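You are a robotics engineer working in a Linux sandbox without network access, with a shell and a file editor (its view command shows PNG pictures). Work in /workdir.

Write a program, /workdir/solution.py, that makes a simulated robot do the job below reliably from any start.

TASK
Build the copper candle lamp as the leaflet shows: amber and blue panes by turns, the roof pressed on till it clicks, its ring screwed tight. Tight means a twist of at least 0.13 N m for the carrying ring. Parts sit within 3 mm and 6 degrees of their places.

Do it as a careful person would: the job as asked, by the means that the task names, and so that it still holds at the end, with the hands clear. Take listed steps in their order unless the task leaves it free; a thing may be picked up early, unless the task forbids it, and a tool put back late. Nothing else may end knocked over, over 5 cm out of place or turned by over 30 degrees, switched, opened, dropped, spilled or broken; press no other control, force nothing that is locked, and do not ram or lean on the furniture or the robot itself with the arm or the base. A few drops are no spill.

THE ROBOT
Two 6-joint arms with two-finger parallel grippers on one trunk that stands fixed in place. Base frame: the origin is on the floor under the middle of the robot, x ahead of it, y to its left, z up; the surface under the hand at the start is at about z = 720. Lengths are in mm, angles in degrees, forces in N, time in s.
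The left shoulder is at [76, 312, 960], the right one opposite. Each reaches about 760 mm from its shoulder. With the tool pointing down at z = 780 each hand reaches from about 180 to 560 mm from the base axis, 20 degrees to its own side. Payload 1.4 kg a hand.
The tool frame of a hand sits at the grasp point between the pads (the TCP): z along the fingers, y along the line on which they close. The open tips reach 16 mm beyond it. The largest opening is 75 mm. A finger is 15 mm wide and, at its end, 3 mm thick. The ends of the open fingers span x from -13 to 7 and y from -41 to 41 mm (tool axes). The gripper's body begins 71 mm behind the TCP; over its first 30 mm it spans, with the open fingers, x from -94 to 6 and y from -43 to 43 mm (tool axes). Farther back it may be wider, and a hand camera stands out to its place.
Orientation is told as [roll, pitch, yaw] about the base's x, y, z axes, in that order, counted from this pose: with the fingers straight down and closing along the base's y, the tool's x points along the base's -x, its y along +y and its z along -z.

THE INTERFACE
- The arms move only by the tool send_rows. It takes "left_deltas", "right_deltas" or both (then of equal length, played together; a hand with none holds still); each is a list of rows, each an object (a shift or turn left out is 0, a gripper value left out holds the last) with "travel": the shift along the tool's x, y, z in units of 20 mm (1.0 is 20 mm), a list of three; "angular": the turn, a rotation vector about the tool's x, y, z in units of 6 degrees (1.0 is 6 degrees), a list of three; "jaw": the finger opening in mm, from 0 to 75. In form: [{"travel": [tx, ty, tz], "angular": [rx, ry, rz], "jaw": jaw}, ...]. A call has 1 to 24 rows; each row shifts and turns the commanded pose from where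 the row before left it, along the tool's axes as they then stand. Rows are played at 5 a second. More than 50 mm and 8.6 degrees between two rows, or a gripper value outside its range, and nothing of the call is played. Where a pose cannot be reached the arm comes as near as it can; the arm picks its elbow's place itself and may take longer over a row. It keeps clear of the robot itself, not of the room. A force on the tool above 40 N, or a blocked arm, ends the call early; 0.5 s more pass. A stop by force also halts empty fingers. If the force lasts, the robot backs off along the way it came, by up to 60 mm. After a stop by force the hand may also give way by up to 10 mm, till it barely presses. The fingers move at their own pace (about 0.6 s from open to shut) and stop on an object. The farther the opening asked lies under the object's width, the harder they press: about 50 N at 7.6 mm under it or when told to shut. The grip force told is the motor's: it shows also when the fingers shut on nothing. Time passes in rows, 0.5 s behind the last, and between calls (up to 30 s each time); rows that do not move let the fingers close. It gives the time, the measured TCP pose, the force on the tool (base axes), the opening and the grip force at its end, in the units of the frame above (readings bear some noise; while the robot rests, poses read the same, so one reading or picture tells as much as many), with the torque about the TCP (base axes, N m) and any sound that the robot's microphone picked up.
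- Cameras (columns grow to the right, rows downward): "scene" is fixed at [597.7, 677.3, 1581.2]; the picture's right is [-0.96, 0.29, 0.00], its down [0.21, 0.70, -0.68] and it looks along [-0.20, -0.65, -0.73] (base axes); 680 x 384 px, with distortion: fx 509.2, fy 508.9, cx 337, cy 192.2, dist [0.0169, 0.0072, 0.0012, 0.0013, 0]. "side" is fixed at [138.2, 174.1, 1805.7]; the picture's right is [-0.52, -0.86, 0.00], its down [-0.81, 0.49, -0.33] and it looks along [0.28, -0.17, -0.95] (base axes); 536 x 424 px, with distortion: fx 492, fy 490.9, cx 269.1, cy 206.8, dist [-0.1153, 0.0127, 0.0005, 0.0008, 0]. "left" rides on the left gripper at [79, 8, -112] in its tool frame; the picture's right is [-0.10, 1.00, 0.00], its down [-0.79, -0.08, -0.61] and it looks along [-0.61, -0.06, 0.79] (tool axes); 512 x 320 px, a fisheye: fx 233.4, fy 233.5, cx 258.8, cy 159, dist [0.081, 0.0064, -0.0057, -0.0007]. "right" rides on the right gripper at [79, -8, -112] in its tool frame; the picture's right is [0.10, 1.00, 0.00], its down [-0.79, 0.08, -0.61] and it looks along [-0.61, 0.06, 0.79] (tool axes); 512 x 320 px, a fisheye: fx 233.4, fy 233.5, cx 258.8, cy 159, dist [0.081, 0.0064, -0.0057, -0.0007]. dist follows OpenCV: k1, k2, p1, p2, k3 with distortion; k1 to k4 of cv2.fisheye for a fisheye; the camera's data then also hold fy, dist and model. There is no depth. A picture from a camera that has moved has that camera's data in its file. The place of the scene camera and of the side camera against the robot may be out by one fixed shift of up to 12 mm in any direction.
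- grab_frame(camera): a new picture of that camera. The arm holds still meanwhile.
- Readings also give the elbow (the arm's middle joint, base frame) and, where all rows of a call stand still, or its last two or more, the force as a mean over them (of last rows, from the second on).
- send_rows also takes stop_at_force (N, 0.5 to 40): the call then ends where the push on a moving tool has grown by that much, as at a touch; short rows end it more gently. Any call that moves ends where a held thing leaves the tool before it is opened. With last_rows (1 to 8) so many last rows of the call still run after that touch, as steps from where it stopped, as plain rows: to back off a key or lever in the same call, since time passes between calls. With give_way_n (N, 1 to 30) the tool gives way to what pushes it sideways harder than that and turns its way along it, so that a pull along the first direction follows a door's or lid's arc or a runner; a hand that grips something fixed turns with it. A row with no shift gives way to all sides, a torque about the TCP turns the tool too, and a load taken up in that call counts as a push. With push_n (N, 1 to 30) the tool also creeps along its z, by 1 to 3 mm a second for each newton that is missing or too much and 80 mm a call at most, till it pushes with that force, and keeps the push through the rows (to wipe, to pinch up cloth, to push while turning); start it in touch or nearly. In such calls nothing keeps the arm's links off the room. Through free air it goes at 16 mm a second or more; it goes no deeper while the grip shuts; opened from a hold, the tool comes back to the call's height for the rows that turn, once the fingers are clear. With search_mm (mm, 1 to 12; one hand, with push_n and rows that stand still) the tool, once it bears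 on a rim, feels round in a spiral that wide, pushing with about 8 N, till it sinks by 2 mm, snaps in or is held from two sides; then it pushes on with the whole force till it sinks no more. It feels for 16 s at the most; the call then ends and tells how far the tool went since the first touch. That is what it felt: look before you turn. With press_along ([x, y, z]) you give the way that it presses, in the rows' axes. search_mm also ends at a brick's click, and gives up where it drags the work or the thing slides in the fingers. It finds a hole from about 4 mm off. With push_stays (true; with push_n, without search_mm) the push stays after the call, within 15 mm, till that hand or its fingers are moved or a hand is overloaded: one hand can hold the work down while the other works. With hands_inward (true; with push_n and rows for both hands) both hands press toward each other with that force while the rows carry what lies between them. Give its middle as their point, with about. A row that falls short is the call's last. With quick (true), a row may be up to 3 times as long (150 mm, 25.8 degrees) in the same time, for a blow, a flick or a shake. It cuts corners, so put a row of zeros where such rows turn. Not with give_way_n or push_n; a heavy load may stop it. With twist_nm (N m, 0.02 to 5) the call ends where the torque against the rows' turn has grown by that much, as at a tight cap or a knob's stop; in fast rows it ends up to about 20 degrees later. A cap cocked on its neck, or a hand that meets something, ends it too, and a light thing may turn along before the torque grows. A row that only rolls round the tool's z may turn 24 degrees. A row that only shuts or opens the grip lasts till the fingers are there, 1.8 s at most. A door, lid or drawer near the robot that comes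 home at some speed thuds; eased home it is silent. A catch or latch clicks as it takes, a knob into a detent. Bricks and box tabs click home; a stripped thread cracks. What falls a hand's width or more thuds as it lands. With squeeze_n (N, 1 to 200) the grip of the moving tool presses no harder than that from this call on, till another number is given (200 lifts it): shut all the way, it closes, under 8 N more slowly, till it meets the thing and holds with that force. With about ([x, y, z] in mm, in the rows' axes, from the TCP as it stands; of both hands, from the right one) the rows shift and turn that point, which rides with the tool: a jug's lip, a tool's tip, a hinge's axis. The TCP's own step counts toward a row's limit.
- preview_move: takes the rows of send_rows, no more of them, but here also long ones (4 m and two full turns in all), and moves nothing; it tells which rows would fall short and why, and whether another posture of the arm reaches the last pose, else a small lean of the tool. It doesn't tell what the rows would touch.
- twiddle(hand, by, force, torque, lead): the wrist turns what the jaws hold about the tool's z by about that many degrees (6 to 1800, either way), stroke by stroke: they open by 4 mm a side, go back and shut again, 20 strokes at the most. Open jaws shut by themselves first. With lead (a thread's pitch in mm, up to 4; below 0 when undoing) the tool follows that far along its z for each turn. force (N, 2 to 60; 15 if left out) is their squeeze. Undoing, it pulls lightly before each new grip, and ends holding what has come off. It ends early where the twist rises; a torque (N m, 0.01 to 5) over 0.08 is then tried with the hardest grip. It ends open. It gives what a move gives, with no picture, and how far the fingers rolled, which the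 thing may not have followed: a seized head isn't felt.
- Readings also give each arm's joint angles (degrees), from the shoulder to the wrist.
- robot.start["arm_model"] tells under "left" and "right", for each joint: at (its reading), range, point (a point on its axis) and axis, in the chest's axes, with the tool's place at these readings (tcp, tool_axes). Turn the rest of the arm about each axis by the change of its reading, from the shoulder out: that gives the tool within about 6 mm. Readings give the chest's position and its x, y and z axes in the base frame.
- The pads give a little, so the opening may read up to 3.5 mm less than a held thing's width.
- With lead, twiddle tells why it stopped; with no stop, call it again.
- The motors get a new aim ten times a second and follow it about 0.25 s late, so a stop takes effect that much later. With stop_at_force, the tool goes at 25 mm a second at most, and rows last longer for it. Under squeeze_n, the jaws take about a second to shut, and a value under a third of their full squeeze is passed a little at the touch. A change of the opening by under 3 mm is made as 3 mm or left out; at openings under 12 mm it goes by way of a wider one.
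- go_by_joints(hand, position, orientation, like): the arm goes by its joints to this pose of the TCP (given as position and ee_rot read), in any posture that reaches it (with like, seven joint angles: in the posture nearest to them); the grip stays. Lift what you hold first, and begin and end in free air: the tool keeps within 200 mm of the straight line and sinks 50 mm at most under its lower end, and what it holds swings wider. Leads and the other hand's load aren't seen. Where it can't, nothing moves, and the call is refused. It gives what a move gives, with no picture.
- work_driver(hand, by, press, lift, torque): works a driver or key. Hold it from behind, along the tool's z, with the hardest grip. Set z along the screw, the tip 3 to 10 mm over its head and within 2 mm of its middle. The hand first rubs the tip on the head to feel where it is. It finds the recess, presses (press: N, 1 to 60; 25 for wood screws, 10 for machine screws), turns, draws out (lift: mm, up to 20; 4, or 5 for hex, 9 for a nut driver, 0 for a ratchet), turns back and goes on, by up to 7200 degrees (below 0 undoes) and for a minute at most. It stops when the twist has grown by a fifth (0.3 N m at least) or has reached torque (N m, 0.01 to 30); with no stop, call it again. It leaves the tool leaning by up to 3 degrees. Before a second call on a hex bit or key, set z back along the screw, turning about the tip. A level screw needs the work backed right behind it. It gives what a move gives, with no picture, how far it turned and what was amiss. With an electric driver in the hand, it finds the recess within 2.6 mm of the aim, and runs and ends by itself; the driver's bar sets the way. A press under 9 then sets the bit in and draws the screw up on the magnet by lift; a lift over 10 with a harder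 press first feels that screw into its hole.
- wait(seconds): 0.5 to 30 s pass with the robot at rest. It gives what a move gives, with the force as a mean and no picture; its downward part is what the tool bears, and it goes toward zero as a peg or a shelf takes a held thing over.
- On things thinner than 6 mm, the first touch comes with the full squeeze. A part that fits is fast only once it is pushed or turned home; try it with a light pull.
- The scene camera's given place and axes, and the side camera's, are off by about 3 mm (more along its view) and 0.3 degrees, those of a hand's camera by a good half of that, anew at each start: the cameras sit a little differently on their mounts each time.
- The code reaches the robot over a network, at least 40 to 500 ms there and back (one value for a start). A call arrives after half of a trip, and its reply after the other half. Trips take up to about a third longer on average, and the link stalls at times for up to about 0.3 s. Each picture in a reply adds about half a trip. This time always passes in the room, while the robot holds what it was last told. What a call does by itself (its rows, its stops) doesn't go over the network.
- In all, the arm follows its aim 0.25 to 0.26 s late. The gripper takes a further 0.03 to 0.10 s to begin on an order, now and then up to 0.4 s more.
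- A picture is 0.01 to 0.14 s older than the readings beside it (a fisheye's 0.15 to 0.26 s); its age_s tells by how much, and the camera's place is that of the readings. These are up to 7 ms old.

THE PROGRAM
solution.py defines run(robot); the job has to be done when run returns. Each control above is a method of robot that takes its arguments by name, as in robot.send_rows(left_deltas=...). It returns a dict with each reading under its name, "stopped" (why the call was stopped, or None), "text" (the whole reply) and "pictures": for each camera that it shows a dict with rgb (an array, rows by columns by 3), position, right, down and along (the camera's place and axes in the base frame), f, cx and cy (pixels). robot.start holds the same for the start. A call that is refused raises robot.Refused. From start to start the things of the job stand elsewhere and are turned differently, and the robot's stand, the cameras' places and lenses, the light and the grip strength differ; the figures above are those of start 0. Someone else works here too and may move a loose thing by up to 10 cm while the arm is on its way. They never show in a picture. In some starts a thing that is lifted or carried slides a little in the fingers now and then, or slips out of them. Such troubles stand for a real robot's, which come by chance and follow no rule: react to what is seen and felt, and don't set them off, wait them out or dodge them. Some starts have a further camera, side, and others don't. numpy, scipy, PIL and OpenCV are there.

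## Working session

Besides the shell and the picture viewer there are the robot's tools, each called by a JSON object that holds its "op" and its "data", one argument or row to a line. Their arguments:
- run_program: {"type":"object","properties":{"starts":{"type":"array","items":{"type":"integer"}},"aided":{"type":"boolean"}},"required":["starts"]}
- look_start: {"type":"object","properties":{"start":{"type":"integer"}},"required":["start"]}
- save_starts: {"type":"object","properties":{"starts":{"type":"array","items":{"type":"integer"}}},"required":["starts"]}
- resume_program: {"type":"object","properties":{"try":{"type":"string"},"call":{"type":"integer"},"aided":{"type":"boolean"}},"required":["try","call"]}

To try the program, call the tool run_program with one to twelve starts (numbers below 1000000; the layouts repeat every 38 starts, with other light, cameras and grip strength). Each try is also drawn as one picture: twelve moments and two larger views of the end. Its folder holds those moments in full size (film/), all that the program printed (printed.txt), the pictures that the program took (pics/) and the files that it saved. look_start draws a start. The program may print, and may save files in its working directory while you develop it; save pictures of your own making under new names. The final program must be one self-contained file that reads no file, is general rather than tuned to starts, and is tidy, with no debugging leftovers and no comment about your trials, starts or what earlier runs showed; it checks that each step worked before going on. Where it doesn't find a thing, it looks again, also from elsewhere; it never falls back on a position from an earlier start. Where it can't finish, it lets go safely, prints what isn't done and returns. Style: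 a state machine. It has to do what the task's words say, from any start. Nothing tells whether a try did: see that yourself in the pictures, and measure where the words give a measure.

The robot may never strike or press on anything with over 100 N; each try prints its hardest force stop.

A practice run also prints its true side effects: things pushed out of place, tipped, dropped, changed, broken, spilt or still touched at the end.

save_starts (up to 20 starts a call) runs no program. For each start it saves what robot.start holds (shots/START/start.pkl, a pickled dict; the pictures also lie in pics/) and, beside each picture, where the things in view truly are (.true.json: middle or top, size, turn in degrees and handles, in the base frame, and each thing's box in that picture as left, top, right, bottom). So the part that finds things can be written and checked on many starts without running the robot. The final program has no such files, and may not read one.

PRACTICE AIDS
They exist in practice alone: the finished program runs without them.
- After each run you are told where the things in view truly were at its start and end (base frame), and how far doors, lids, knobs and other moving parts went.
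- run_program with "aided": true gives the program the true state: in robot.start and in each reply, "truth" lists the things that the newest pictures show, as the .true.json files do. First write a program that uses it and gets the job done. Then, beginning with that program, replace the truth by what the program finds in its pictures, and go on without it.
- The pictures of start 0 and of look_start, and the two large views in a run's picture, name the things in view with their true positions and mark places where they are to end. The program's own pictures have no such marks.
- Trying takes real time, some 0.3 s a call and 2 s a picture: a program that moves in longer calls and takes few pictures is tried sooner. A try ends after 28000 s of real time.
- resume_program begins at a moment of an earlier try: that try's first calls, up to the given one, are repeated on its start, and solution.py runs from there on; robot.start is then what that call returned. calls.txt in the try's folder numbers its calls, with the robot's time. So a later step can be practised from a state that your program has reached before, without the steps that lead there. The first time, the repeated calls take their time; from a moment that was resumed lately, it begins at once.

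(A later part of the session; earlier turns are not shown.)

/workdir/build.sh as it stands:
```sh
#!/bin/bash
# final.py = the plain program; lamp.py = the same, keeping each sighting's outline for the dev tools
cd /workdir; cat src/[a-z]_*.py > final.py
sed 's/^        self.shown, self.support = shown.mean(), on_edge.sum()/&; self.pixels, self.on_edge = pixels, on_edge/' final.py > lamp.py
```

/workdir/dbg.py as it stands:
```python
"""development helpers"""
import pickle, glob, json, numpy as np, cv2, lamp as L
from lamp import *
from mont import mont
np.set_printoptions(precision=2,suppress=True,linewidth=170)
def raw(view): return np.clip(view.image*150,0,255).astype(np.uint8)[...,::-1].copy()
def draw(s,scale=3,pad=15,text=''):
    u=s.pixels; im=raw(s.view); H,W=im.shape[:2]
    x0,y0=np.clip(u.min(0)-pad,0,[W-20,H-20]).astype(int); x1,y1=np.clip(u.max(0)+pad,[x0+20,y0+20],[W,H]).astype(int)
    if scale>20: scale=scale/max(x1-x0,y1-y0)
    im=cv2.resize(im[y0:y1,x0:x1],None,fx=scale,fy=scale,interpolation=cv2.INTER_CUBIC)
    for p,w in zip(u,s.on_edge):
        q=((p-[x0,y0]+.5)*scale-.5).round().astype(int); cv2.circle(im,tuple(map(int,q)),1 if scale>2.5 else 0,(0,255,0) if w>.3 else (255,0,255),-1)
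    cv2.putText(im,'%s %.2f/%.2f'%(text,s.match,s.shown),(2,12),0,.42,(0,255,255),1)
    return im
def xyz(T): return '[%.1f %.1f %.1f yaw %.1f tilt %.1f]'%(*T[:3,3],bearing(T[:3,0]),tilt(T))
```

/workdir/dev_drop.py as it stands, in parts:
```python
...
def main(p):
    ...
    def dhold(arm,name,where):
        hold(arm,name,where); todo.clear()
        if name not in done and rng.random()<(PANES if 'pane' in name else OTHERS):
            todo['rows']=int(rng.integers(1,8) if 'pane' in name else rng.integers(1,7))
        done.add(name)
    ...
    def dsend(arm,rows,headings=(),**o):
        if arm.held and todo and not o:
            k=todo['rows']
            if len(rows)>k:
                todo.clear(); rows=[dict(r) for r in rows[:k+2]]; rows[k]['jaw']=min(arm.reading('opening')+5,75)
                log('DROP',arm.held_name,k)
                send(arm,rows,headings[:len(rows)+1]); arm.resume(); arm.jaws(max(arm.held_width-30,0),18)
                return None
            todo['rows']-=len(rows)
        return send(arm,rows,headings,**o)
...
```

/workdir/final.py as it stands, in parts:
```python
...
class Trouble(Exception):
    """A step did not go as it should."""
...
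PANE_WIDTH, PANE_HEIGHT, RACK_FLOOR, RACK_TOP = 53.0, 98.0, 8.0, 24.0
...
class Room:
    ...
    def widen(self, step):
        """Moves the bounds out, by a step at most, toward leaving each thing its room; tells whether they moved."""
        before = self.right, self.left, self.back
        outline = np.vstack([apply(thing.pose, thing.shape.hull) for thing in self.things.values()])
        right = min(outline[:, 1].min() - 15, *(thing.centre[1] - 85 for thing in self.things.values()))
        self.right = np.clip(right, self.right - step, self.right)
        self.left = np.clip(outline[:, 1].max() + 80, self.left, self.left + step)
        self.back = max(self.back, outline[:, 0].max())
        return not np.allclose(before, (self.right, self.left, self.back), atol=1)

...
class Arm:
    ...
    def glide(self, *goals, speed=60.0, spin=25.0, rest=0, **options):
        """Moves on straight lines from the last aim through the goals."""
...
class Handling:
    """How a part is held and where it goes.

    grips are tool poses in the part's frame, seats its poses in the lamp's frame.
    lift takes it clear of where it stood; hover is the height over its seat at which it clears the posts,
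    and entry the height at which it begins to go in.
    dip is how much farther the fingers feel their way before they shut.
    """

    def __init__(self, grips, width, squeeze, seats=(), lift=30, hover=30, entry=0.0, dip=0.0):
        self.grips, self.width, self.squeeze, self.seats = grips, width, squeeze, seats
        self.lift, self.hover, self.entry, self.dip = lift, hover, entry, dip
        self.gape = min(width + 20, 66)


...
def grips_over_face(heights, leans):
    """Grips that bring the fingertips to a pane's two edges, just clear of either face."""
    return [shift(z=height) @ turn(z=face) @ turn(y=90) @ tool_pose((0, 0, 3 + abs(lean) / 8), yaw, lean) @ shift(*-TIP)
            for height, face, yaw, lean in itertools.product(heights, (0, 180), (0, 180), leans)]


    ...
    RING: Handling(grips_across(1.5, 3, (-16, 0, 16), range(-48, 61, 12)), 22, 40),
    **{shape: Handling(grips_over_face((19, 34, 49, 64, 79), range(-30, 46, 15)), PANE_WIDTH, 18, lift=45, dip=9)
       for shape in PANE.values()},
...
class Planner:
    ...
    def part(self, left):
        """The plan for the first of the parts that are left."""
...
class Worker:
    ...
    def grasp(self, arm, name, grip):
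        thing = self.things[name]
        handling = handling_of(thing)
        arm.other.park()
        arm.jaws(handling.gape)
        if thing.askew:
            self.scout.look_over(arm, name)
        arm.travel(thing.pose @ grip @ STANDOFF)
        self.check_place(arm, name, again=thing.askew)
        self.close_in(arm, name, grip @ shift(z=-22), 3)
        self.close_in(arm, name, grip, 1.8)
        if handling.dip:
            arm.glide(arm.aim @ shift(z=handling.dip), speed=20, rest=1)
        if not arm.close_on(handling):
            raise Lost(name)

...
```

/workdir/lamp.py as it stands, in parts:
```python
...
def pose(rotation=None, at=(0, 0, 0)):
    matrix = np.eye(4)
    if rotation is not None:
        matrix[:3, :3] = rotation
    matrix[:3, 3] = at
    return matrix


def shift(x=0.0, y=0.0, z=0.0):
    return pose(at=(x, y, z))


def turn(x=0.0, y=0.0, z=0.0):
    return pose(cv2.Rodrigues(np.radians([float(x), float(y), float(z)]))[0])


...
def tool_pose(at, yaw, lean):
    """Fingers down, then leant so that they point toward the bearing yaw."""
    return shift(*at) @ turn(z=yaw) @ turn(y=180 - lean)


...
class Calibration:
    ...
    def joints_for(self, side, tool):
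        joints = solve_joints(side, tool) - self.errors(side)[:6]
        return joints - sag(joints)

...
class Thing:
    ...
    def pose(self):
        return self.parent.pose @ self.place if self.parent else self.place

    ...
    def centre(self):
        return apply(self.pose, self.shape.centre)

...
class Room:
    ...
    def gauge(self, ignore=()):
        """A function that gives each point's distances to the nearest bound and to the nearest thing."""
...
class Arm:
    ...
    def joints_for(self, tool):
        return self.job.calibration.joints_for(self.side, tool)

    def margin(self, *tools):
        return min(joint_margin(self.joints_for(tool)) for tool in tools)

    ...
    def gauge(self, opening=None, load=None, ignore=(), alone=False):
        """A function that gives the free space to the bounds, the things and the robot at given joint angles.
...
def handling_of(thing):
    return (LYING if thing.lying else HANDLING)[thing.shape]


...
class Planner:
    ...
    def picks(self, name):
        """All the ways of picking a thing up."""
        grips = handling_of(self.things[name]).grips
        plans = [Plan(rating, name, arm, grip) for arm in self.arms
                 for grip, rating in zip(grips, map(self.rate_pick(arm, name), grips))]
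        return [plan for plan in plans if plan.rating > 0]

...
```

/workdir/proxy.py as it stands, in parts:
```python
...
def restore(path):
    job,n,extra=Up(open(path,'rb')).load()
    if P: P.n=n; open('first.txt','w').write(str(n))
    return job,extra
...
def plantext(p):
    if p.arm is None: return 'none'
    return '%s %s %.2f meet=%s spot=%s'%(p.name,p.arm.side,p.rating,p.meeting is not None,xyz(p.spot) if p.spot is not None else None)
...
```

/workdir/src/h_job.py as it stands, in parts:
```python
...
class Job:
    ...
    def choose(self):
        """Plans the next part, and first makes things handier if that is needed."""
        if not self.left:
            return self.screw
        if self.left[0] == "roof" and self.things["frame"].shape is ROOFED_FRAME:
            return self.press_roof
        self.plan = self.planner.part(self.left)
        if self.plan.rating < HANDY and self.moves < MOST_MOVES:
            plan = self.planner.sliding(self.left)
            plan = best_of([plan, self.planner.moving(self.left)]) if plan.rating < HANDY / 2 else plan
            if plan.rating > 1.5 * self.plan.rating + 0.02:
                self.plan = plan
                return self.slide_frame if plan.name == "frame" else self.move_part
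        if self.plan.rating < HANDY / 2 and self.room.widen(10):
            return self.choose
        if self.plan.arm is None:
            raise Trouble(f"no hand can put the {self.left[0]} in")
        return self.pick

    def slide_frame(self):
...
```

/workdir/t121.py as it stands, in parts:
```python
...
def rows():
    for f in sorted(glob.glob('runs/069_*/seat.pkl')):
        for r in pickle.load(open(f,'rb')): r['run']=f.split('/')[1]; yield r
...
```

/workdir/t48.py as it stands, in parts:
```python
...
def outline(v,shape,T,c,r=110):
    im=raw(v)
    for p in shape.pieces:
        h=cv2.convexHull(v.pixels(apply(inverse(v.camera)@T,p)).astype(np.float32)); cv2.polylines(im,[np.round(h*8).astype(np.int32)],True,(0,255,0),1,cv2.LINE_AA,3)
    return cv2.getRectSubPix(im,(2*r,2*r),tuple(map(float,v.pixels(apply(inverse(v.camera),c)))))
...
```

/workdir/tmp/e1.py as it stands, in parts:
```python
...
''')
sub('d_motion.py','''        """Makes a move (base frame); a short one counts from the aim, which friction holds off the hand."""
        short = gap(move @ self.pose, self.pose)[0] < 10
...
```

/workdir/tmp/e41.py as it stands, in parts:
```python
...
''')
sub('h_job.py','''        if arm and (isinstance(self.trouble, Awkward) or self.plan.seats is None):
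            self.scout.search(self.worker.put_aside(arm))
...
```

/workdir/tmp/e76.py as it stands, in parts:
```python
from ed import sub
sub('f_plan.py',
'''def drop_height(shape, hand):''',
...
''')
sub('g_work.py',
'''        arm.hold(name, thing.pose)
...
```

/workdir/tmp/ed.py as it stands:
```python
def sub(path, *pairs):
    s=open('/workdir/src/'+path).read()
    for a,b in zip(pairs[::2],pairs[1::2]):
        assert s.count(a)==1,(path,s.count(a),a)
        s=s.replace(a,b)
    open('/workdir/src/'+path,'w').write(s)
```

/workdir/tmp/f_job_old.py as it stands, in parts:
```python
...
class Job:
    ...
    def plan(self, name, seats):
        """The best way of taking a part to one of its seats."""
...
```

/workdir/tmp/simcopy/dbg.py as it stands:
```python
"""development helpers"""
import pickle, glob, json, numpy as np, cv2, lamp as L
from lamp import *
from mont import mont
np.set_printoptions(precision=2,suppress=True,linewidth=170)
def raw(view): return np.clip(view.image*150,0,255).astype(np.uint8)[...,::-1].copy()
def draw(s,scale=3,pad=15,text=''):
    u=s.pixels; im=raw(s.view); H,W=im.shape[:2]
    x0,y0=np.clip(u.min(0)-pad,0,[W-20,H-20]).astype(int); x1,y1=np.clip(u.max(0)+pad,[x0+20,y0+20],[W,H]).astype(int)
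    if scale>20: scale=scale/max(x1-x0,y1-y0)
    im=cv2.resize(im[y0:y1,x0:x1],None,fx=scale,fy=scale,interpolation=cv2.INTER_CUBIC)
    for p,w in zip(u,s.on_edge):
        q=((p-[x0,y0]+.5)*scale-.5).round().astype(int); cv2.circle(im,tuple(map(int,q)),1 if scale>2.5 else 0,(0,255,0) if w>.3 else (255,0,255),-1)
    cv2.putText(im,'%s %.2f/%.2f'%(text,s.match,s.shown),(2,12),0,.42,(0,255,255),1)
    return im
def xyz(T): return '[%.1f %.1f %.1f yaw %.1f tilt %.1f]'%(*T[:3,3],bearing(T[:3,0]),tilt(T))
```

{"op": "run_program", "data": {
  "starts": [0,1,2,3,4,5,6,7],
  "aided": true
}}

```text
start 0: the program ran to its end; ended at 645 s after 421 calls; force stops 0; side effects: none; picture: runs/078_start0/film.png
truly, at the start (base frame, mm): copper frame middle [460.0, -56.0, 780.0], turned -146.0 degrees; candle holder middle [440.0, -229.0, 743.0], turned 93.0 degrees; short candle middle [370.0, 97.0, 750.0], turned 65.0 degrees; amber pane middle [509.0, 236.0, 777.0], turned -113.0 degrees; blue pane middle [474.0, 157.0, 777.0], turned -113.0 degrees; amber pane middle [520.0, 137.0, 777.0], turned -113.0 degrees; blue pane middle [554.0, 216.0, 777.0], turned -113.0 degrees; amber pane middle [600.0, 196.0, 777.0], turned -113.0 degrees; blue pane middle [566.0, 117.0, 777.0], turned -113.0 degrees; copper roof middle [572.0, -253.0, 765.0], turned -90.0 degrees; carrying ring middle [460.0, -386.0, 728.0], turned 161.0 degrees; button peg middle [440.0, 440.0, 748.0], turned 180.0 degrees; button peg middle [490.0, 440.0, 748.0], turned 180.0 degrees; cedar rail middle [545.0, 440.0, 801.0], turned -90.0 degrees; drilled stile middle [390.0, 700.0, 738.0], turned -90.0 degrees; rail rack middle [525.0, 440.0, 733.0], turned -90.0 degrees
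truly, at the end (base frame, mm): copper frame middle [381.0, 46.0, 780.0], turned -127.0 degrees; candle holder middle [380.0, 46.0, 756.0], turned 113.0 degrees; short candle middle [380.0, 46.0, 791.0], turned 48.0 degrees; amber pane middle [387.0, 100.0, 789.0], turned 173.0 degrees; blue pane middle [374.0, -8.0, 789.0], turned 173.0 degrees; amber pane middle [331.0, 25.0, 789.0], turned -67.0 degrees; blue pane middle [337.0, 78.0, 789.0], turned -127.0 degrees; amber pane middle [424.0, 14.0, 789.0], turned 53.0 degrees; blue pane middle [628.0, 154.0, 734.0], turned -23.0 degrees; copper roof middle [572.0, -253.0, 765.0], turned -90.0 degrees; carrying ring middle [460.0, -386.0, 728.0], turned 161.0 degrees; button peg middle [440.0, 440.0, 748.0], turned 180.0 degrees; button peg middle [490.0, 440.0, 748.0], turned 180.0 degrees; cedar rail middle [545.0, 440.0, 801.0], turned -90.0 degrees; rail rack middle [525.0, 440.0, 733.0], turned -90.0 degrees; cedar rail middle [605.0, 440.0, 801.0], turned -90.0 degrees
drops 4 [421] Not done: the blue pane 1 is not put in; the roof is not put in; the ring

start 1: the program ran to its end; ended at 912 s after 541 calls; force stops 0; side effects: none; picture: runs/078_start1/film.png
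truly, at the start (base frame, mm): copper frame middle [446.0, -5.0, 780.0], turned -18.0 degrees; candle holder middle [446.0, -338.0, 743.0], turned -13.0 degrees; short candle middle [363.0, 208.0, 750.0], turned 115.0 degrees; amber pane middle [507.0, 241.0, 777.0], turned -88.0 degrees; blue pane middle [510.0, 155.0, 777.0], turned -88.0 degrees; amber pane middle [560.0, 157.0, 777.0], turned -88.0 degrees; blue pane middle [557.0, 243.0, 777.0], turned -88.0 degrees; amber pane middle [607.0, 245.0, 777.0], turned -88.0 degrees; blue pane middle [610.0, 159.0, 777.0], turned -88.0 degrees; copper roof middle [575.0, -230.0, 765.0], turned -90.0 degrees; carrying ring middle [449.0, -144.0, 728.0], turned 162.0 degrees; pane rack middle [558.0, 200.0, 732.0], turned -88.0 degrees; button peg middle [440.0, 490.0, 748.0], turned 180.0 degrees; button peg middle [490.0, 490.0, 748.0], turned 180.0 degrees; cedar rail middle [545.0, 490.0, 801.0], turned -90.0 degrees; rail rack middle [525.0, 490.0, 733.0], turned -90.0 degrees
truly, at the end (base frame, mm): copper frame middle [446.0, -5.0, 780.0], turned -18.0 degrees; candle holder middle [445.0, -4.0, 756.0], turned 87.0 degrees; short candle middle [446.0, -4.0, 791.0], turned 90.0 degrees; amber pane middle [482.0, -44.0, 789.0], turned -138.0 degrees; blue pane middle [558.0, 158.0, 745.0], turned -88.0 degrees; amber pane middle [462.0, 47.0, 789.0], turned 162.0 degrees; blue pane middle [499.0, 7.0, 789.0], turned -78.0 degrees; amber pane middle [392.0, -16.0, 789.0], turned -78.0 degrees; blue pane middle [410.0, 35.0, 789.0], turned -138.0 degrees; copper roof middle [575.0, -230.0, 765.0], turned -90.0 degrees; carrying ring middle [449.0, -144.0, 728.0], turned 162.0 degrees; button peg middle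 [440.0, 490.0, 748.0], turned 180.0 degrees; button peg middle [490.0, 490.0, 748.0], turned 180.0 degrees; cedar rail middle [545.0, 490.0, 801.0], turned -90.0 degrees; rail rack middle [525.0, 490.0, 733.0], turned -90.0 degrees; cedar rail middle [605.0, 490.0, 801.0], turned -90.0 degrees
drops 5 [541] Not done: the blue pane 3 is not put in; the roof is not put in; the ring

start 2: the program ran to its end; ended at 963 s after 669 calls; force stops 0; side effects: none; picture: runs/078_start2/film.png
truly, at the start (base frame, mm): copper frame middle [408.0, -50.0, 780.0], turned -95.0 degrees; candle holder middle [539.0, 20.0, 743.0], turned -18.0 degrees; short candle middle [361.0, 169.0, 750.0], turned -17.0 degrees; amber pane middle [495.0, 314.0, 777.0], turned -98.0 degrees; blue pane middle [483.0, 229.0, 777.0], turned -98.0 degrees; amber pane middle [532.0, 222.0, 777.0], turned -98.0 degrees; blue pane middle [544.0, 307.0, 777.0], turned -98.0 degrees; amber pane middle [594.0, 300.0, 777.0], turned -98.0 degrees; blue pane middle [582.0, 214.0, 777.0], turned -98.0 degrees; copper roof middle [572.0, -144.0, 765.0], turned -94.0 degrees; carrying ring middle [430.0, -213.0, 728.0], turned 66.0 degrees; button peg middle [440.0, 590.0, 748.0], turned 180.0 degrees; button peg middle [490.0, 590.0, 748.0], turned 180.0 degrees; cedar rail middle [545.0, 590.0, 801.0], turned -90.0 degrees; rail rack middle [525.0, 590.0, 733.0], turned -90.0 degrees; cedar rail middle [605.0, 590.0, 801.0], turned -90.0 degrees
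truly, at the end (base frame, mm): copper frame middle [382.0, 35.0, 780.0], turned -82.0 degrees; candle holder middle [383.0, 35.0, 756.0], turned -43.0 degrees; short candle middle [383.0, 35.0, 791.0], turned -45.0 degrees; amber pane middle [402.0, 85.0, 789.0], turned 159.0 degrees; blue pane middle [436.0, 43.0, 789.0], turned -82.0 degrees; amber pane middle [329.0, 27.0, 789.0], turned -81.0 degrees; blue pane middle [349.0, 77.0, 789.0], turned -141.0 degrees; amber pane middle [416.0, -7.0, 789.0], turned -142.0 degrees; blue pane middle [363.0, -16.0, 789.0], turned 159.0 degrees; copper roof middle [382.0, 35.0, 877.0], turned -22.0 degrees; carrying ring middle [382.0, 35.0, 940.0], turned 148.0 degrees; button peg middle [440.0, 590.0, 748.0], turned 180.0 degrees; pane rack middle [538.0, 264.0, 732.0], turned -98.0 degrees; button peg middle [490.0, 590.0, 748.0], turned 180.0 degrees; cedar rail middle [545.0, 590.0, 801.0], turned -90.0 degrees; rail rack middle [525.0, 590.0, 733.0], turned -90.0 degrees
drops 3 [669] The lamp is built.

start 3: the program ran to its end; ended at 1079 s after 716 calls; force stops 0; side effects: none; picture: runs/078_start3/film.png
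truly, at the start (base frame, mm): copper frame middle [487.0, -27.0, 780.0], turned 95.0 degrees; candle holder middle [360.0, 5.0, 743.0], turned 163.0 degrees; short candle middle [313.0, 132.0, 750.0], turned -118.0 degrees; amber pane middle [433.0, 306.0, 777.0], turned -124.0 degrees; blue pane middle [384.0, 235.0, 777.0], turned -124.0 degrees; amber pane middle [426.0, 207.0, 777.0], turned -124.0 degrees; blue pane middle [474.0, 278.0, 777.0], turned -124.0 degrees; amber pane middle [515.0, 250.0, 777.0], turned -124.0 degrees; blue pane middle [467.0, 179.0, 777.0], turned -124.0 degrees; copper roof middle [564.0, -235.0, 765.0], turned -97.0 degrees; carrying ring middle [388.0, -170.0, 728.0], turned 51.0 degrees; button peg middle [390.0, 490.0, 748.0], turned 180.0 degrees; button peg middle [440.0, 490.0, 748.0], turned 180.0 degrees; cedar rail middle [495.0, 490.0, 801.0], turned -90.0 degrees; rail rack middle [475.0, 490.0, 733.0], turned -90.0 degrees; cedar rail middle [555.0, 490.0, 801.0], turned -90.0 degrees
truly, at the end (base frame, mm): copper frame middle [406.0, 52.0, 780.0], turned 99.0 degrees; candle holder middle [405.0, 52.0, 756.0], turned 93.0 degrees; short candle middle [405.0, 52.0, 791.0], turned -171.0 degrees; amber pane middle [353.0, 43.0, 789.0], turned -81.0 degrees; blue pane middle [372.0, 94.0, 789.0], turned -141.0 degrees; amber pane middle [425.0, 102.0, 789.0], turned 159.0 degrees; blue pane middle [386.0, 1.0, 789.0], turned 159.0 degrees; amber pane middle [439.0, 9.0, 789.0], turned -141.0 degrees; blue pane middle [459.0, 59.0, 789.0], turned -81.0 degrees; copper roof middle [406.0, 52.0, 877.0], turned -22.0 degrees; carrying ring middle [406.0, 52.0, 940.0], turned -31.0 degrees; button peg middle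 [390.0, 490.0, 748.0], turned 180.0 degrees; cedar rail middle [495.0, 490.0, 801.0], turned -90.0 degrees; button peg middle [440.0, 490.0, 748.0], turned 180.0 degrees; pane rack middle [450.0, 242.0, 732.0], turned -124.0 degrees; cedar rail middle [555.0, 490.0, 801.0], turned -90.0 degrees
drops 4 [716] The lamp is built.

start 4: the program ran to its end; ended at 900 s after 584 calls; force stops 0; side effects: none; picture: runs/078_start4/film.png
truly, at the start (base frame, mm): copper frame middle [408.0, -27.0, 780.0], turned -83.0 degrees; candle holder middle [284.0, -127.0, 743.0], turned 10.0 degrees; short candle middle [266.0, 56.0, 750.0], turned 139.0 degrees; amber pane middle [288.0, 246.0, 777.0], turned -101.0 degrees; blue pane middle [271.0, 162.0, 777.0], turned -101.0 degrees; amber pane middle [321.0, 152.0, 777.0], turned -101.0 degrees; blue pane middle [337.0, 237.0, 777.0], turned -101.0 degrees; amber pane middle [386.0, 227.0, 777.0], turned -101.0 degrees; blue pane middle [370.0, 143.0, 777.0], turned -101.0 degrees; copper roof middle [453.0, -282.0, 765.0], turned -82.0 degrees; carrying ring middle [274.0, -196.0, 728.0], turned 88.0 degrees; pane rack middle [329.0, 195.0, 732.0], turned -101.0 degrees; candle lamp leaflet middle [663.0, -58.0, 853.0], turned -91.0 degrees; button peg middle [340.0, 440.0, 748.0], turned 180.0 degrees; cedar rail middle [445.0, 440.0, 801.0], turned -90.0 degrees; button peg middle [390.0, 440.0, 748.0], turned 180.0 degrees
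truly, at the end (base frame, mm): copper frame middle [341.0, 3.0, 780.0], turned -96.0 degrees; candle holder middle [341.0, 3.0, 756.0], turned 12.0 degrees; short candle middle [341.0, 3.0, 791.0], turned 153.0 degrees; amber pane middle [287.0, 8.0, 789.0], turned -96.0 degrees; blue pane middle [319.0, 52.0, 789.0], turned -156.0 degrees; amber pane middle [364.0, -46.0, 789.0], turned -156.0 degrees; blue pane middle [394.0, -3.0, 789.0], turned -96.0 degrees; amber pane middle [372.0, 46.0, 789.0], turned 144.0 degrees; blue pane middle [309.0, -41.0, 789.0], turned 144.0 degrees; copper roof middle [341.0, 3.0, 877.0], turned -36.0 degrees; carrying ring middle [341.0, 3.0, 940.0], turned 144.0 degrees; button peg middle [340.0, 440.0, 748.0], turned 180.0 degrees; cedar rail middle [445.0, 440.0, 801.0], turned -90.0 degrees; button peg middle [390.0, 440.0, 748.0], turned 180.0 degrees; cedar rail middle [505.0, 440.0, 801.0], turned -90.0 degrees; rail rack middle [425.0, 440.0, 733.0], turned -90.0 degrees
drops 1 [584] The lamp is built.

start 5: the program ran to its end; ended at 760 s after 436 calls; force stops 0; side effects: none; picture: runs/078_start5/film.png
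truly, at the start (base frame, mm): copper frame middle [484.0, -56.0, 780.0], turned -86.0 degrees; candle holder middle [333.0, -8.0, 743.0], turned -89.0 degrees; short candle middle [318.0, 129.0, 750.0], turned -118.0 degrees; amber pane middle [394.0, 196.0, 777.0], turned -77.0 degrees; blue pane middle [414.0, 112.0, 777.0], turned -77.0 degrees; amber pane middle [462.0, 123.0, 777.0], turned -77.0 degrees; blue pane middle [443.0, 207.0, 777.0], turned -77.0 degrees; amber pane middle [491.0, 219.0, 777.0], turned -77.0 degrees; blue pane middle [511.0, 135.0, 777.0], turned -77.0 degrees; copper roof middle [522.0, -271.0, 765.0], turned -89.0 degrees; carrying ring middle [367.0, -236.0, 728.0], turned -38.0 degrees; pane rack middle [452.0, 165.0, 732.0], turned -77.0 degrees; button peg middle [390.0, 440.0, 748.0], turned 180.0 degrees; button peg middle [440.0, 440.0, 748.0], turned 180.0 degrees; cedar rail middle [495.0, 440.0, 801.0], turned -90.0 degrees; candle lamp leaflet middle [711.0, -61.0, 853.0], turned -89.0 degrees
truly, at the end (base frame, mm): copper frame middle [332.0, -10.0, 780.0], turned -78.0 degrees; candle holder middle [332.0, -10.0, 756.0], turned -128.0 degrees; short candle middle [332.0, -10.0, 791.0], turned 167.0 degrees; amber pane middle [368.0, -50.0, 789.0], turned -138.0 degrees; blue pane middle [296.0, 30.0, 789.0], turned -138.0 degrees; amber pane middle [280.0, -21.0, 789.0], turned -78.0 degrees; blue pane middle [385.0, 1.0, 789.0], turned -78.0 degrees; amber pane middle [349.0, 41.0, 789.0], turned 162.0 degrees; blue pane middle [580.0, 83.0, 721.0], turned 1.0 degrees; copper roof middle [522.0, -271.0, 765.0], turned -89.0 degrees; carrying ring middle [367.0, -236.0, 728.0], turned -38.0 degrees; button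 peg middle [390.0, 440.0, 748.0], turned 180.0 degrees; cedar rail middle [495.0, 440.0, 801.0], turned -90.0 degrees; button peg middle [440.0, 440.0, 748.0], turned 180.0 degrees; rail rack middle [475.0, 440.0, 733.0], turned -90.0 degrees; cedar rail middle [555.0, 440.0, 801.0], turned -90.0 degrees
drops 5 [436] Not done: the blue pane 1 is not put in; the roof is not put in; the ring

start 6: the program ran to its end; ended at 946 s after 603 calls; force stops 0; side effects: none; picture: runs/078_start6/film.png
truly, at the start (base frame, mm): copper frame middle [345.0, 73.0, 780.0], turned -102.0 degrees; candle holder middle [508.0, 159.0, 743.0], turned 102.0 degrees; short candle middle [285.0, 294.0, 750.0], turned -131.0 degrees; amber pane middle [409.0, 384.0, 777.0], turned -101.0 degrees; blue pane middle [393.0, 300.0, 777.0], turned -101.0 degrees; amber pane middle [442.0, 290.0, 777.0], turned -101.0 degrees; blue pane middle [458.0, 374.0, 777.0], turned -101.0 degrees; amber pane middle [507.0, 365.0, 777.0], turned -101.0 degrees; blue pane middle [491.0, 280.0, 777.0], turned -101.0 degrees; copper roof middle [474.0, -146.0, 765.0], turned -90.0 degrees; carrying ring middle [262.0, -221.0, 728.0], turned 102.0 degrees; pane rack middle [450.0, 332.0, 732.0], turned -101.0 degrees; button peg middle [340.0, 590.0, 748.0], turned 180.0 degrees; button peg middle [390.0, 590.0, 748.0], turned 180.0 degrees; cedar rail middle [445.0, 590.0, 801.0], turned -90.0 degrees; rail rack middle [425.0, 590.0, 733.0], turned -90.0 degrees
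truly, at the end (base frame, mm): copper frame middle [355.0, 72.0, 780.0], turned -119.0 degrees; candle holder middle [355.0, 72.0, 756.0], turned 93.0 degrees; amber pane middle [401.0, 100.0, 789.0], turned -58.0 degrees; blue pane middle [402.0, 46.0, 789.0], turned -119.0 degrees; amber pane middle [308.0, 97.0, 789.0], turned -118.0 degrees; blue pane middle [309.0, 43.0, 789.0], turned -59.0 degrees; amber pane middle [356.0, 17.0, 789.0], turned -179.0 degrees; blue pane middle [353.0, 126.0, 789.0], turned -179.0 degrees; copper roof middle [355.0, 72.0, 877.0], turned -119.0 degrees; carrying ring middle [355.0, 72.0, 940.0], turned 151.0 degrees; pane rack middle [450.0, 332.0, 732.0], turned -101.0 degrees; cedar rail middle [445.0, 590.0, 801.0], turned -90.0 degrees; button peg middle [340.0, 590.0, 748.0], turned 180.0 degrees; button peg middle [390.0, 590.0, 748.0], turned 180.0 degrees; cedar rail middle [505.0, 590.0, 801.0], turned -90.0 degrees; rail rack middle [425.0, 590.0, 733.0], turned -90.0 degrees
drops 3 [603] The lamp is built.

start 7: the program ran to its end; ended at 1115 s after 755 calls; force stops 0; side effects: tl roof is still touched; picture: runs/078_start7/film.png
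truly, at the start (base frame, mm): copper frame middle [571.0, 28.0, 780.0], turned -94.0 degrees; candle holder middle [429.0, 19.0, 743.0], turned 135.0 degrees; short candle middle [392.0, 82.0, 750.0], turned -144.0 degrees; amber pane middle [468.0, 303.0, 777.0], turned -105.0 degrees; blue pane middle [446.0, 220.0, 777.0], turned -105.0 degrees; amber pane middle [495.0, 207.0, 777.0], turned -105.0 degrees; blue pane middle [516.0, 290.0, 777.0], turned -105.0 degrees; amber pane middle [565.0, 278.0, 777.0], turned -105.0 degrees; blue pane middle [543.0, 195.0, 777.0], turned -105.0 degrees; copper roof middle [609.0, -180.0, 765.0], turned -105.0 degrees; carrying ring middle [472.0, -270.0, 728.0], turned 33.0 degrees; button peg middle [490.0, 540.0, 748.0], turned 180.0 degrees; button peg middle [540.0, 540.0, 748.0], turned 180.0 degrees; cedar rail middle [595.0, 540.0, 801.0], turned -90.0 degrees; drilled stile middle [440.0, 800.0, 738.0], turned -90.0 degrees; rail rack middle [575.0, 540.0, 733.0], turned -90.0 degrees
truly, at the end (base frame, mm): copper frame middle [426.0, 49.0, 780.0], turned -56.0 degrees; candle holder middle [427.0, 50.0, 756.0], turned -150.0 degrees; short candle middle [384.0, 33.0, 762.0], turned -67.0 degrees; amber pane middle [423.0, 104.0, 789.0], turned -176.0 degrees; blue pane middle [378.0, 74.0, 789.0], turned -116.0 degrees; amber pane middle [381.0, 19.0, 823.0], turned 124.0 degrees; blue pane middle [471.0, 79.0, 789.0], turned -56.0 degrees; amber pane middle [475.0, 26.0, 789.0], turned -116.0 degrees; blue pane middle [429.0, -5.0, 789.0], turned 4.0 degrees; copper roof middle [540.0, -61.0, 1025.0], turned -75.0 degrees; carrying ring middle [472.0, -270.0, 728.0], turned 33.0 degrees; candle lamp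 leaflet middle [809.0, 50.0, 853.0], turned -90.0 degrees; button peg middle [490.0, 540.0, 748.0], turned 180.0 degrees; pane rack middle [508.0, 249.0, 732.0], turned -105.0 degrees; button peg middle [540.0, 540.0, 748.0], turned 180.0 degrees; cedar rail middle [595.0, 540.0, 801.0], turned -90.0 degrees
drops 8 [755] Not done: the roof is not put in; the ring is not put in; the ring is not
```

```bash
cd /workdir; for s in 0 1 5; do echo "== $s"; grep -E "STATE (pick|move|slide|with)|Setback|DROP|FOUND|cand " runs/078_start$s/log.txt | tac | sed '/DROP/q' | tac | cut -c1-190 | head -32; done
```

```text
== 0
[389] DROP blue pane 1 7
[391] Setback: the blue pane 1 has slipped out of the fingers
[401] cand blue pane 1 3 [(0.68, 0.95, 601, 122, 89), (0.36, 0.56, 466, 160, 4), (0.24, 0.49, 467, 160, 4)]
[401] FOUND blue pane 1 [601.2 122.1 729.1 yaw 156.7 tilt 89.7] parent False
[401] Setback: no hand can put the blue pane 1 in
[405] Setback: no hand can put the blue pane 1 in
[409] Setback: no hand can put the blue pane 1 in
[412] Setback: no hand can put the blue pane 1 in
[415] Setback: no hand can put the blue pane 1 in
[418] Setback: no hand can put the blue pane 1 in
[418] STATE withdraw ['blue pane 1'] none t=638
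== 1
[417] DROP blue pane 1 2
[419] Setback: the blue pane 1 has slipped out of the fingers
[429] cand blue pane 1 3 [(0.8, 0.92, 604, 170, 2), (0.63, 0.8, 603, 171, 6), (0.51, 0.63, 606, 175, 0)]
[429] FOUND blue pane 1 [605.0 172.1 728.3 yaw -176.2 tilt 0.6] parent True
[429] STATE pick ['blue pane 1'] blue pane 2 left 0.00 meet=False spot=None t=753
[462] STATE pick ['blue pane 1'] blue pane 1 left 0.00 meet=False spot=None t=796
[473] Setback: the blue pane 1 has slipped out of the fingers
[483] cand blue pane 1 3 [(0.87, 0.82, 608, 173, 0), (0.67, 0.75, 608, 173, 0), (0.24, 0.57, 601, 174, 169)]
[483] FOUND blue pane 1 [605.0 172.1 728.3 yaw -176.2 tilt 0.6] parent True
[483] STATE pick ['blue pane 1'] blue pane 1 left 0.00 meet=False spot=None t=829
[513] Setback: no hand can put the blue pane 3 in
[517] Setback: no hand can put the blue pane 3 in
[521] Setback: no hand can put the blue pane 3 in
[525] Setback: no hand can put the blue pane 3 in
[529] Setback: no hand can put the blue pane 3 in
[533] Setback: no hand can put the blue pane 3 in
[537] Setback: no hand can put the blue pane 3 in
[537] STATE withdraw ['blue pane 3'] none t=905
== 5
[403] DROP blue pane 1 6
[405] Setback: the blue pane 1 has slipped out of the fingers
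[416] cand blue pane 1 3 [(0.5, 0.85, 576, 35, 89), (0.46, 0.85, 576, 35, 90), (0.31, 0.59, 458, 122, 0)]
[416] FOUND blue pane 1 [576.7 35.2 721.4 yaw 14.0 tilt 89.9] parent False
[416] Setback: no hand can put the blue pane 1 in
[420] Setback: no hand can put the blue pane 1 in
[423] Setback: no hand can put the blue pane 1 in
[426] Setback: no hand can put the blue pane 1 in
[429] Setback: no hand can put the blue pane 1 in
[433] Setback: no hand can put the blue pane 1 in
[433] STATE withdraw ['blue pane 1'] none t=754
```

```bash
cd /workdir && grep -E "STATE|Setback|DROP|FOUND|cand |candle|rel|press|jaws" runs/078_start7/log.txt | sed -n '/STATE pick ..candle/,/STATE choose ..amber/p' | cut -c1-190 | head -70
```

```text
[89] STATE pick ['candle'] candle right 0.76 meet=False spot=None t=137
[90]   jaws right 42 -> 42.2 N 0.0
[92]   see candle 0.70/0.91 [395.5 83.8 721.6 yaw -2.3 tilt 0.0] [392.0, 82.0, 750.0] y-144.0 t0
[94]   see candle 0.68/0.85 [393.0 84.2 721.1 yaw 2.7 tilt 0.1] [392.0, 82.0, 750.0] y-144.0 t0
[96]   see candle 0.68/0.77 [392.4 83.5 721.6 yaw -1.9 tilt 0.0] [392.0, 82.0, 750.0] y-144.0 t0
[97]   jaws right 0 -> 21.1 N 27.5
[97] DROP candle 2
[99]   jaws right 0 -> 20.8 N 15.9
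[100]   see held candle 0.54/0.63 ('grip', array([ 4.2,  0.8, 15.8]), 'tilt 0.3') 
[100] STATE put_in ['candle'] candle right 0.76 meet=False spot=None t=152
[102]   rel [2.3 -0.5 133.9 yaw -70.1 tilt 0.3] F [-4.8, -3.0, -1.4] lag [0.7 1.1 0.5] true [2. 1.] z109.0 t1 ft0
[104]   rel [1.8 -0.5 133.2 yaw -70.2 tilt 0.3] F [2.4, 0.8, 1.2] lag [ 1.7  1.4 -0.5] true [1. 1.] z108.0 t1 ft0
[106]   rel [0.0 0.2 81.3 yaw -70.1 tilt 0.1] F [1.2, 0.8, 0.1] lag [-0.1  0.3  1.4] true [0. 0.] z56.0 t1 ft0
[108]   rel [-0.4 0.2 66.5 yaw -70.2 tilt 0.2] F [-0.1, -0.3, 0.3] lag [-0.3 -0.6  3.2] true [0. 0.] z41.0 t1 ft0
[109]   press (6,) {'rows': 10} [1.2, 0.9, 8.4] None []
[110]   rel [2.4 -1.7 66.3 yaw -70.1 tilt 1.0] F [1.2, 0.9, 8.4] lag [0. 0. 0.] true [2. 1.] z41.0 t3 ft0
[113]   rel [4.7 -1.0 79.6 yaw -70.1 tilt 0.2] F [3.8, 2.3, -0.4] lag [1.4 0.7 1.4] true [0. 0.] z59.0 t1 ft0
[115]   rel [-0.4 1.5 79.8 yaw -70.0 tilt 0.7] F [4.5, 2.1, -0.8] lag [-0.6  0.3  0.2] true [-5. -3.] z59.0 t1 ft0
[117]   rel [18.5 -7.3 76.0 yaw -70.1 tilt 4.5] F [3.5, 2.9, 4.2] lag [12.3  7.5 10.3] true [3. 2.] z55.0 t20 ft0
[119]   rel [3.3 0.2 75.9 yaw -70.1 tilt 0.5] F [-3.3, -1.4, -0.7] lag [1.9 1.8 2.9] true [-11.  -7.] z56.0 t24 ft0
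[121]   rel [0.4 0.7 76.2 yaw -70.2 tilt 0.2] F [-2.5, -2.3, -0.1] lag [0.8 1.8 3.3] true [-13.  -9.] z56.0 t25 ft0
[123]   rel [2.3 -1.0 77.8 yaw -70.3 tilt 0.1] F [3.0, 1.8, 1.9] lag [2.2 2.7 4.6] true [-12.  -9.] z57.0 t26 ft0
[125]   rel [-1.7 0.8 73.5 yaw -70.2 tilt 0.8] F [3.6, 1.6, 0.8] lag [0.5 2.  1.6] true [-16. -12.] z55.0 t30 ft0
[127]   rel [-2.3 1.2 72.8 yaw -70.3 tilt 0.6] F [2.9, 0.5, -0.3] lag [-1.4  0.8  1. ] true [-17. -12.] z55.0 t31 ft0
[128]   press (6,) {'rows': 10} [0.7, 0.1, 0.4] None []
[129]   rel [-2.4 1.2 50.0 yaw -70.2 tilt 0.7] F [0.7, 0.1, 0.4] lag [0. 0. 0.] true [-23. -16.] z43.0 t55 ft0
[132]   rel [1.8 -2.3 81.2 yaw -70.2 tilt 0.8] F [-3.6, -2.5, 0.1] lag [ 0.7 -0.9  2.8] true [-11. -10.] z66.0 t54 ft0
[134]   rel [0.3 -3.0 66.0 yaw -70.3 tilt 0.3] F [-2.8, -1.8, -0.9] lag [ 0.4 -2.   3. ] true [-12. -11.] z51.0 t55 ft0
[136]   rel [1.0 -3.3 66.5 yaw -70.3 tilt 0.4] F [1.6, 0.9, 0.1] lag [ 1.4 -3.   3.6] true [-11. -11.] z52.0 t54 ft0
[138]   rel [2.1 -2.0 67.9 yaw -70.2 tilt 0.1] F [-5.6, -3.5, -0.5] lag [ 1.8 -2.1  4.7] true [-12.  -8.] z53.0 t55 ft0
[140]   rel [1.2 -1.5 66.7 yaw -70.3 tilt 0.3] F [2.3, 0.2, 0.4] lag [ 1.4 -2.3  3.7] true [-13.  -8.] z52.0 t55 ft0
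[141]   press (6,) {'rows': 10} [3.8, 2.2, 2.8] None []
[142]   rel [3.8 -2.2 47.9 yaw -70.2 tilt 0.6] F [3.8, 2.2, 2.8] lag [0. 0. 0.] true [-15.  -8.] z51.0 t78 ft0
[143]   jaws right 31 -> 30.7 N 0.0
[144] STATE choose ['amber pane 1'] candle right 0.76 meet=False spot=None t=198
```

```bash
cd /workdir && ls runs/078_start0/snap* runs/078_start1/snap* runs/078_start5/snap* | grep -E "choose(4|5)" | tr '\n' ' '; grep -E "STATE pick|Setback|DROP|FOUND" runs/078_start1/log.txt | cut -c1-150 | sed -n 3,24p; cat > tmp/why.py <<'E'
import sys; sys.path.insert(0,'/workdir')
from proxy import *
import proxy; proxy.LOG=sys.stdout
def why(path,name):
    j,_=restore(path); th=j.things[name]; h=handling_of(th)
    print(path,name,xyz(th.pose),'centre',th.centre.round(),'long',th.pose[:3,2].round(2),'back',round(j.room.back),'picks',len(j.planner.picks(name)))
    for arm in j.arms.values():
        fs=arm.gauge(h.gape,ignore=(name,),alone=True); rows=[]
        for (ht,face,yaw,lean) in itertools.product((8,19,34,49,64,79,90),(0,180),(0,180),range(-30,76,15)):
            g=shift(z=ht) @ turn(z=face) @ turn(y=90) @ tool_pose((0, 0, 3 + abs(lean) / 8), yaw, lean) @ shift(*-TIP)
            tool=th.pose@g; tools=[tool,tool@STANDOFF,shift(z=45)@tool]
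            m=arm.margin(*tools); r=np.min([fs(arm.joints_for(t)) for t in tools],0)
            rows.append((min(m,r.min()),ht,lean,round(m),*r.round().astype(int).tolist()))
        print(' ',arm.side,[r[1:] for r in sorted(rows,reverse=True)[:6]])
    return j
if __name__=='__main__':
    why('runs/078_start0/snap_choose401.pkl','blue pane 1'); why('runs/078_start5/snap_choose416.pkl','blue pane 1'); why('runs/078_start1/snap_choose513.pkl','blue pane 3')
E
python tmp/why.py
```

```text
runs/078_start0/snap_choose401.pkl runs/078_start0/snap_choose405.pkl runs/078_start0/snap_choose409.pkl runs/078_start0/snap_choose412.pkl runs/078_start0/snap_choose415.pkl runs/078_start0/snap_choose418.pkl runs/078_start0/snap_choose44.pkl runs/078_start0/snap_choose59.pkl runs/078_start1/snap_choose409.pkl runs/078_start1/snap_choose429.pkl runs/078_start1/snap_choose43.pkl runs/078_start1/snap_choose462.pkl runs/078_start1/snap_choose483.pkl runs/078_start1/snap_choose513.pkl runs/078_start1/snap_choose517.pkl runs/078_start1/snap_choose521.pkl runs/078_start1/snap_choose525.pkl runs/078_start1/snap_choose529.pkl runs/078_start1/snap_choose533.pkl runs/078_start1/snap_choose537.pkl runs/078_start5/snap_choose416.pkl runs/078_start5/snap_choose420.pkl runs/078_start5/snap_choose423.pkl runs/078_start5/snap_choose426.pkl runs/078_start5/snap_choose429.pkl runs/078_start5/snap_choose433.pkl runs/078_start5/snap_choose44.pkl runs/078_start5/snap_choose59.pkl [67] FOUND holder [457.1 -328.2 719.1 yaw 1.4 tilt 0.2] parent False
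[67] STATE pick ['holder'] holder right 0.41 meet=False spot=None t=120
[114] STATE pick ['candle'] candle left 0.80 meet=False spot=None t=180
[152] STATE pick ['amber pane 1'] amber pane 2 left 0.26 meet=False spot=None t=231
[162] DROP amber pane 2 5
[164] Setback: the amber pane 2 has slipped out of the fingers
[175] FOUND amber pane 2 [556.3 172.3 740.1 yaw 3.9 tilt 34.0] parent False
[175] STATE pick ['amber pane 1'] amber pane 3 left 0.00 meet=False spot=None t=272
[185] DROP amber pane 3 7
[186] Setback: the amber pane 3 has slipped out of the fingers
[206] FOUND amber pane 3 [499.5 251.3 729.4 yaw -176.2 tilt 0.6] parent True
[206] STATE pick ['amber pane 1'] amber pane 3 left 0.00 meet=False spot=None t=359
[237] STATE pick ['amber pane 1'] amber pane 1 left 0.00 meet=False spot=None t=430
[247] DROP amber pane 1 5
[249] Setback: the amber pane 1 has slipped out of the fingers
[259] FOUND amber pane 1 [698.9 267.6 715.4 yaw 2.0 tilt 71.7] parent False
[259] STATE pick ['amber pane 1'] amber pane 2 left 0.00 meet=True spot=None t=471
[332] STATE pick ['amber pane 1'] amber pane 1 left 0.06 meet=True spot=None t=589
[385] STATE pick ['blue pane 1'] blue pane 3 left 0.28 meet=False spot=None t=678
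[396] DROP blue pane 3 3
[398] Setback: the blue pane 3 has slipped out of the fingers
[409] FOUND blue pane 3 [604.1 173.3 739.3 yaw -125.9 tilt 87.5] parent False
runs/078_start0/snap_choose401.pkl blue pane 1 [601.2 122.1 729.1 yaw 156.7 tilt 89.7] centre [620. 167. 729.] long [0.39 0.92 0.  ] back 684 picks 0
  left [(90, 30, -15, -5, -12, 249), (90, -30, -15, 4, -12, 251), (79, 30, -16, -5, -12, 246), (90, 15, -16, -6, -12, 262), (79, -30, -16, 4, -12, 247), (90, 45, -16, -1, -12, 240)]
  right [(79, 30, -10, -6, -1, 242), (64, 30, -10, -6, -2, 245), (49, 60, -10, -6, 11, 316), (49, 15, -10, -9, -9, 222), (34, 30, -10, -6, -4, 250), (34, 15, -10, -9, -9, 224)]
runs/078_start5/snap_choose416.pkl blue pane 1 [576.7 35.2 721.4 yaw 14.0 tilt 89.9] centre [575.  84. 721.] long [-0.03  1.    0.  ] back 603 picks 0
  left [(90, 45, 30, -3, 6, 343), (90, 30, 20, -3, 5, 344), (79, 45, 29, -3, 4, 343), (90, -15, 18, -3, 3, 344), (79, 30, 18, -3, 2, 344), (79, -15, 17, -3, 1, 344)]
  right [(90, 15, -10, 0, 8, 246), (90, 0, -10, -1, 15, 219), (90, -15, -10, 4, -7, 258), (79, 45, -10, 5, -8, 297), (79, 30, -10, 2, 3, 283), (79, 15, -10, 0, 13, 252)]
runs/078_start1/snap_choose513.pkl blue pane 3 [604.1 173.3 739.3 yaw -125.9 tilt 87.5] centre [555. 171. 741.] long [-1.   -0.05  0.04] back 700 picks 0
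  left [(90, 60, 32, 14, 0, 123), (79, 60, 35, 14, 0, 133), (90, 45, 48, 25, 0, 127), (64, 60, 38, 13, 0, 148), (79, 45, 50, 25, -1, 138), (90, 30, 68, 25, -1, 155)]
  right [(90, 60, 16, 14, 0, 117), (79, 60, 9, 14, 0, 119), (49, 30, -10, 17, -8, 144), (34, 60, -10, 12, -1, 131), (8, 60, -10, 12, -1, 145), (90, 45, -10, 24, -1, 115)]
```

```bash
cd /workdir/tmp && python - <<'E'
from ed import sub
sub('f_plan.py',
'''tool_pose((0, 0, 3 + abs(lean) / 8), yaw, lean)''','''tool_pose((0, 0, 7 + abs(lean) / 8), yaw, lean)''',
'''Handling(grips_over_face((19, 34, 49, 64, 79), range(-30, 46, 15)), PANE_WIDTH, 18, lift=45, dip=9)''',
'''Handling(grips_over_face((11, 22, 35, 49, 63, 76, 87), range(-30, 61, 15)), PANE_WIDTH, 18, lift=45, dip=12)''',
'''    dip is how much farther the fingers feel their way before they shut.''','''    dip is how far the fingers feel their way past a pane's face before they shut.''')
sub('g_work.py',
'''            arm.glide(arm.aim @ shift(z=handling.dip), speed=20, rest=1)
''','''            inward = thing.pose[:3, 0] * np.sign(grip[0, 2])
            arm.glide(shift(*handling.dip * inward) @ arm.aim, speed=20, rest=1)
''')
sub('d_motion.py',
'''        self.back = max(self.back, outline[:, 0].max())
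''','''        self.back = max(self.back, outline[:, 0].max(), *(thing.centre[0] + 50 for thing in self.things.values() if thing.askew))
''')
sub('h_job.py',
'''        if self.plan.arm is None:
            raise Trouble(f"no hand can put the {self.left[0]} in")
''','''        if self.plan.arm is None:
            self.room.missing.update([name for name in self.left if self.things[name].askew] or self.left[:1])
            raise Trouble(f"no hand can put the {self.left[0]} in")
''')
E
cd .. && ./build.sh && awk 'length>132' final.py; cat > tmp/why2.py <<'E'
import sys; sys.path.insert(0,'/workdir')
from proxy import *
import proxy; proxy.LOG=sys.stdout
for path in sys.argv[1:]:
    j,_=restore('runs/'+path); t=time.time(); s=j.choose()  if False else None
    for k in range(8):
        p=j.planner.part(j.left); print(path,plantext(p),'back',round(j.room.back),'%.0fs'%(time.time()-t))
        if p.rating>=0.1 or not j.room.widen(10): break
E
python tmp/why2.py 078_start0/snap_choose401.pkl 078_start5/snap_choose416.pkl 078_start1/snap_choose513.pkl 078_start1/snap_choose332.pkl 077_start191/snap_choose281.pkl
```

```text
078_start0/snap_choose401.pkl none back 684 0s
078_start5/snap_choose416.pkl none back 603 0s
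078_start5/snap_choose416.pkl blue pane 1 left 0.36 meet=True spot=None back 625 2s
078_start1/snap_choose513.pkl blue pane 3 left 0.26 meet=True spot=None back 700 1s
078_start1/snap_choose332.pkl amber pane 1 left 0.27 meet=True spot=None back 700 1s
077_start191/snap_choose281.pkl blue pane 2 left 0.50 meet=True spot=None back 653 0s
```

```bash
cd /workdir && sed -i 's/thing.centre\[0\] + 50 for/thing.centre[0] + 42 for/' src/d_motion.py && ./build.sh && sed -i 's/else rng.integers(1,7))/else rng.integers(3,9))/; s/arm.resume(); arm.jaws(max/arm.resume(); arm.job.robot.wait(seconds=0.5); arm.jaws(max/' dev_drop.py && cp dev_drop.py solution.py && cp lamp.py tmp/lamp_079.py
```

```text
(no output)
```

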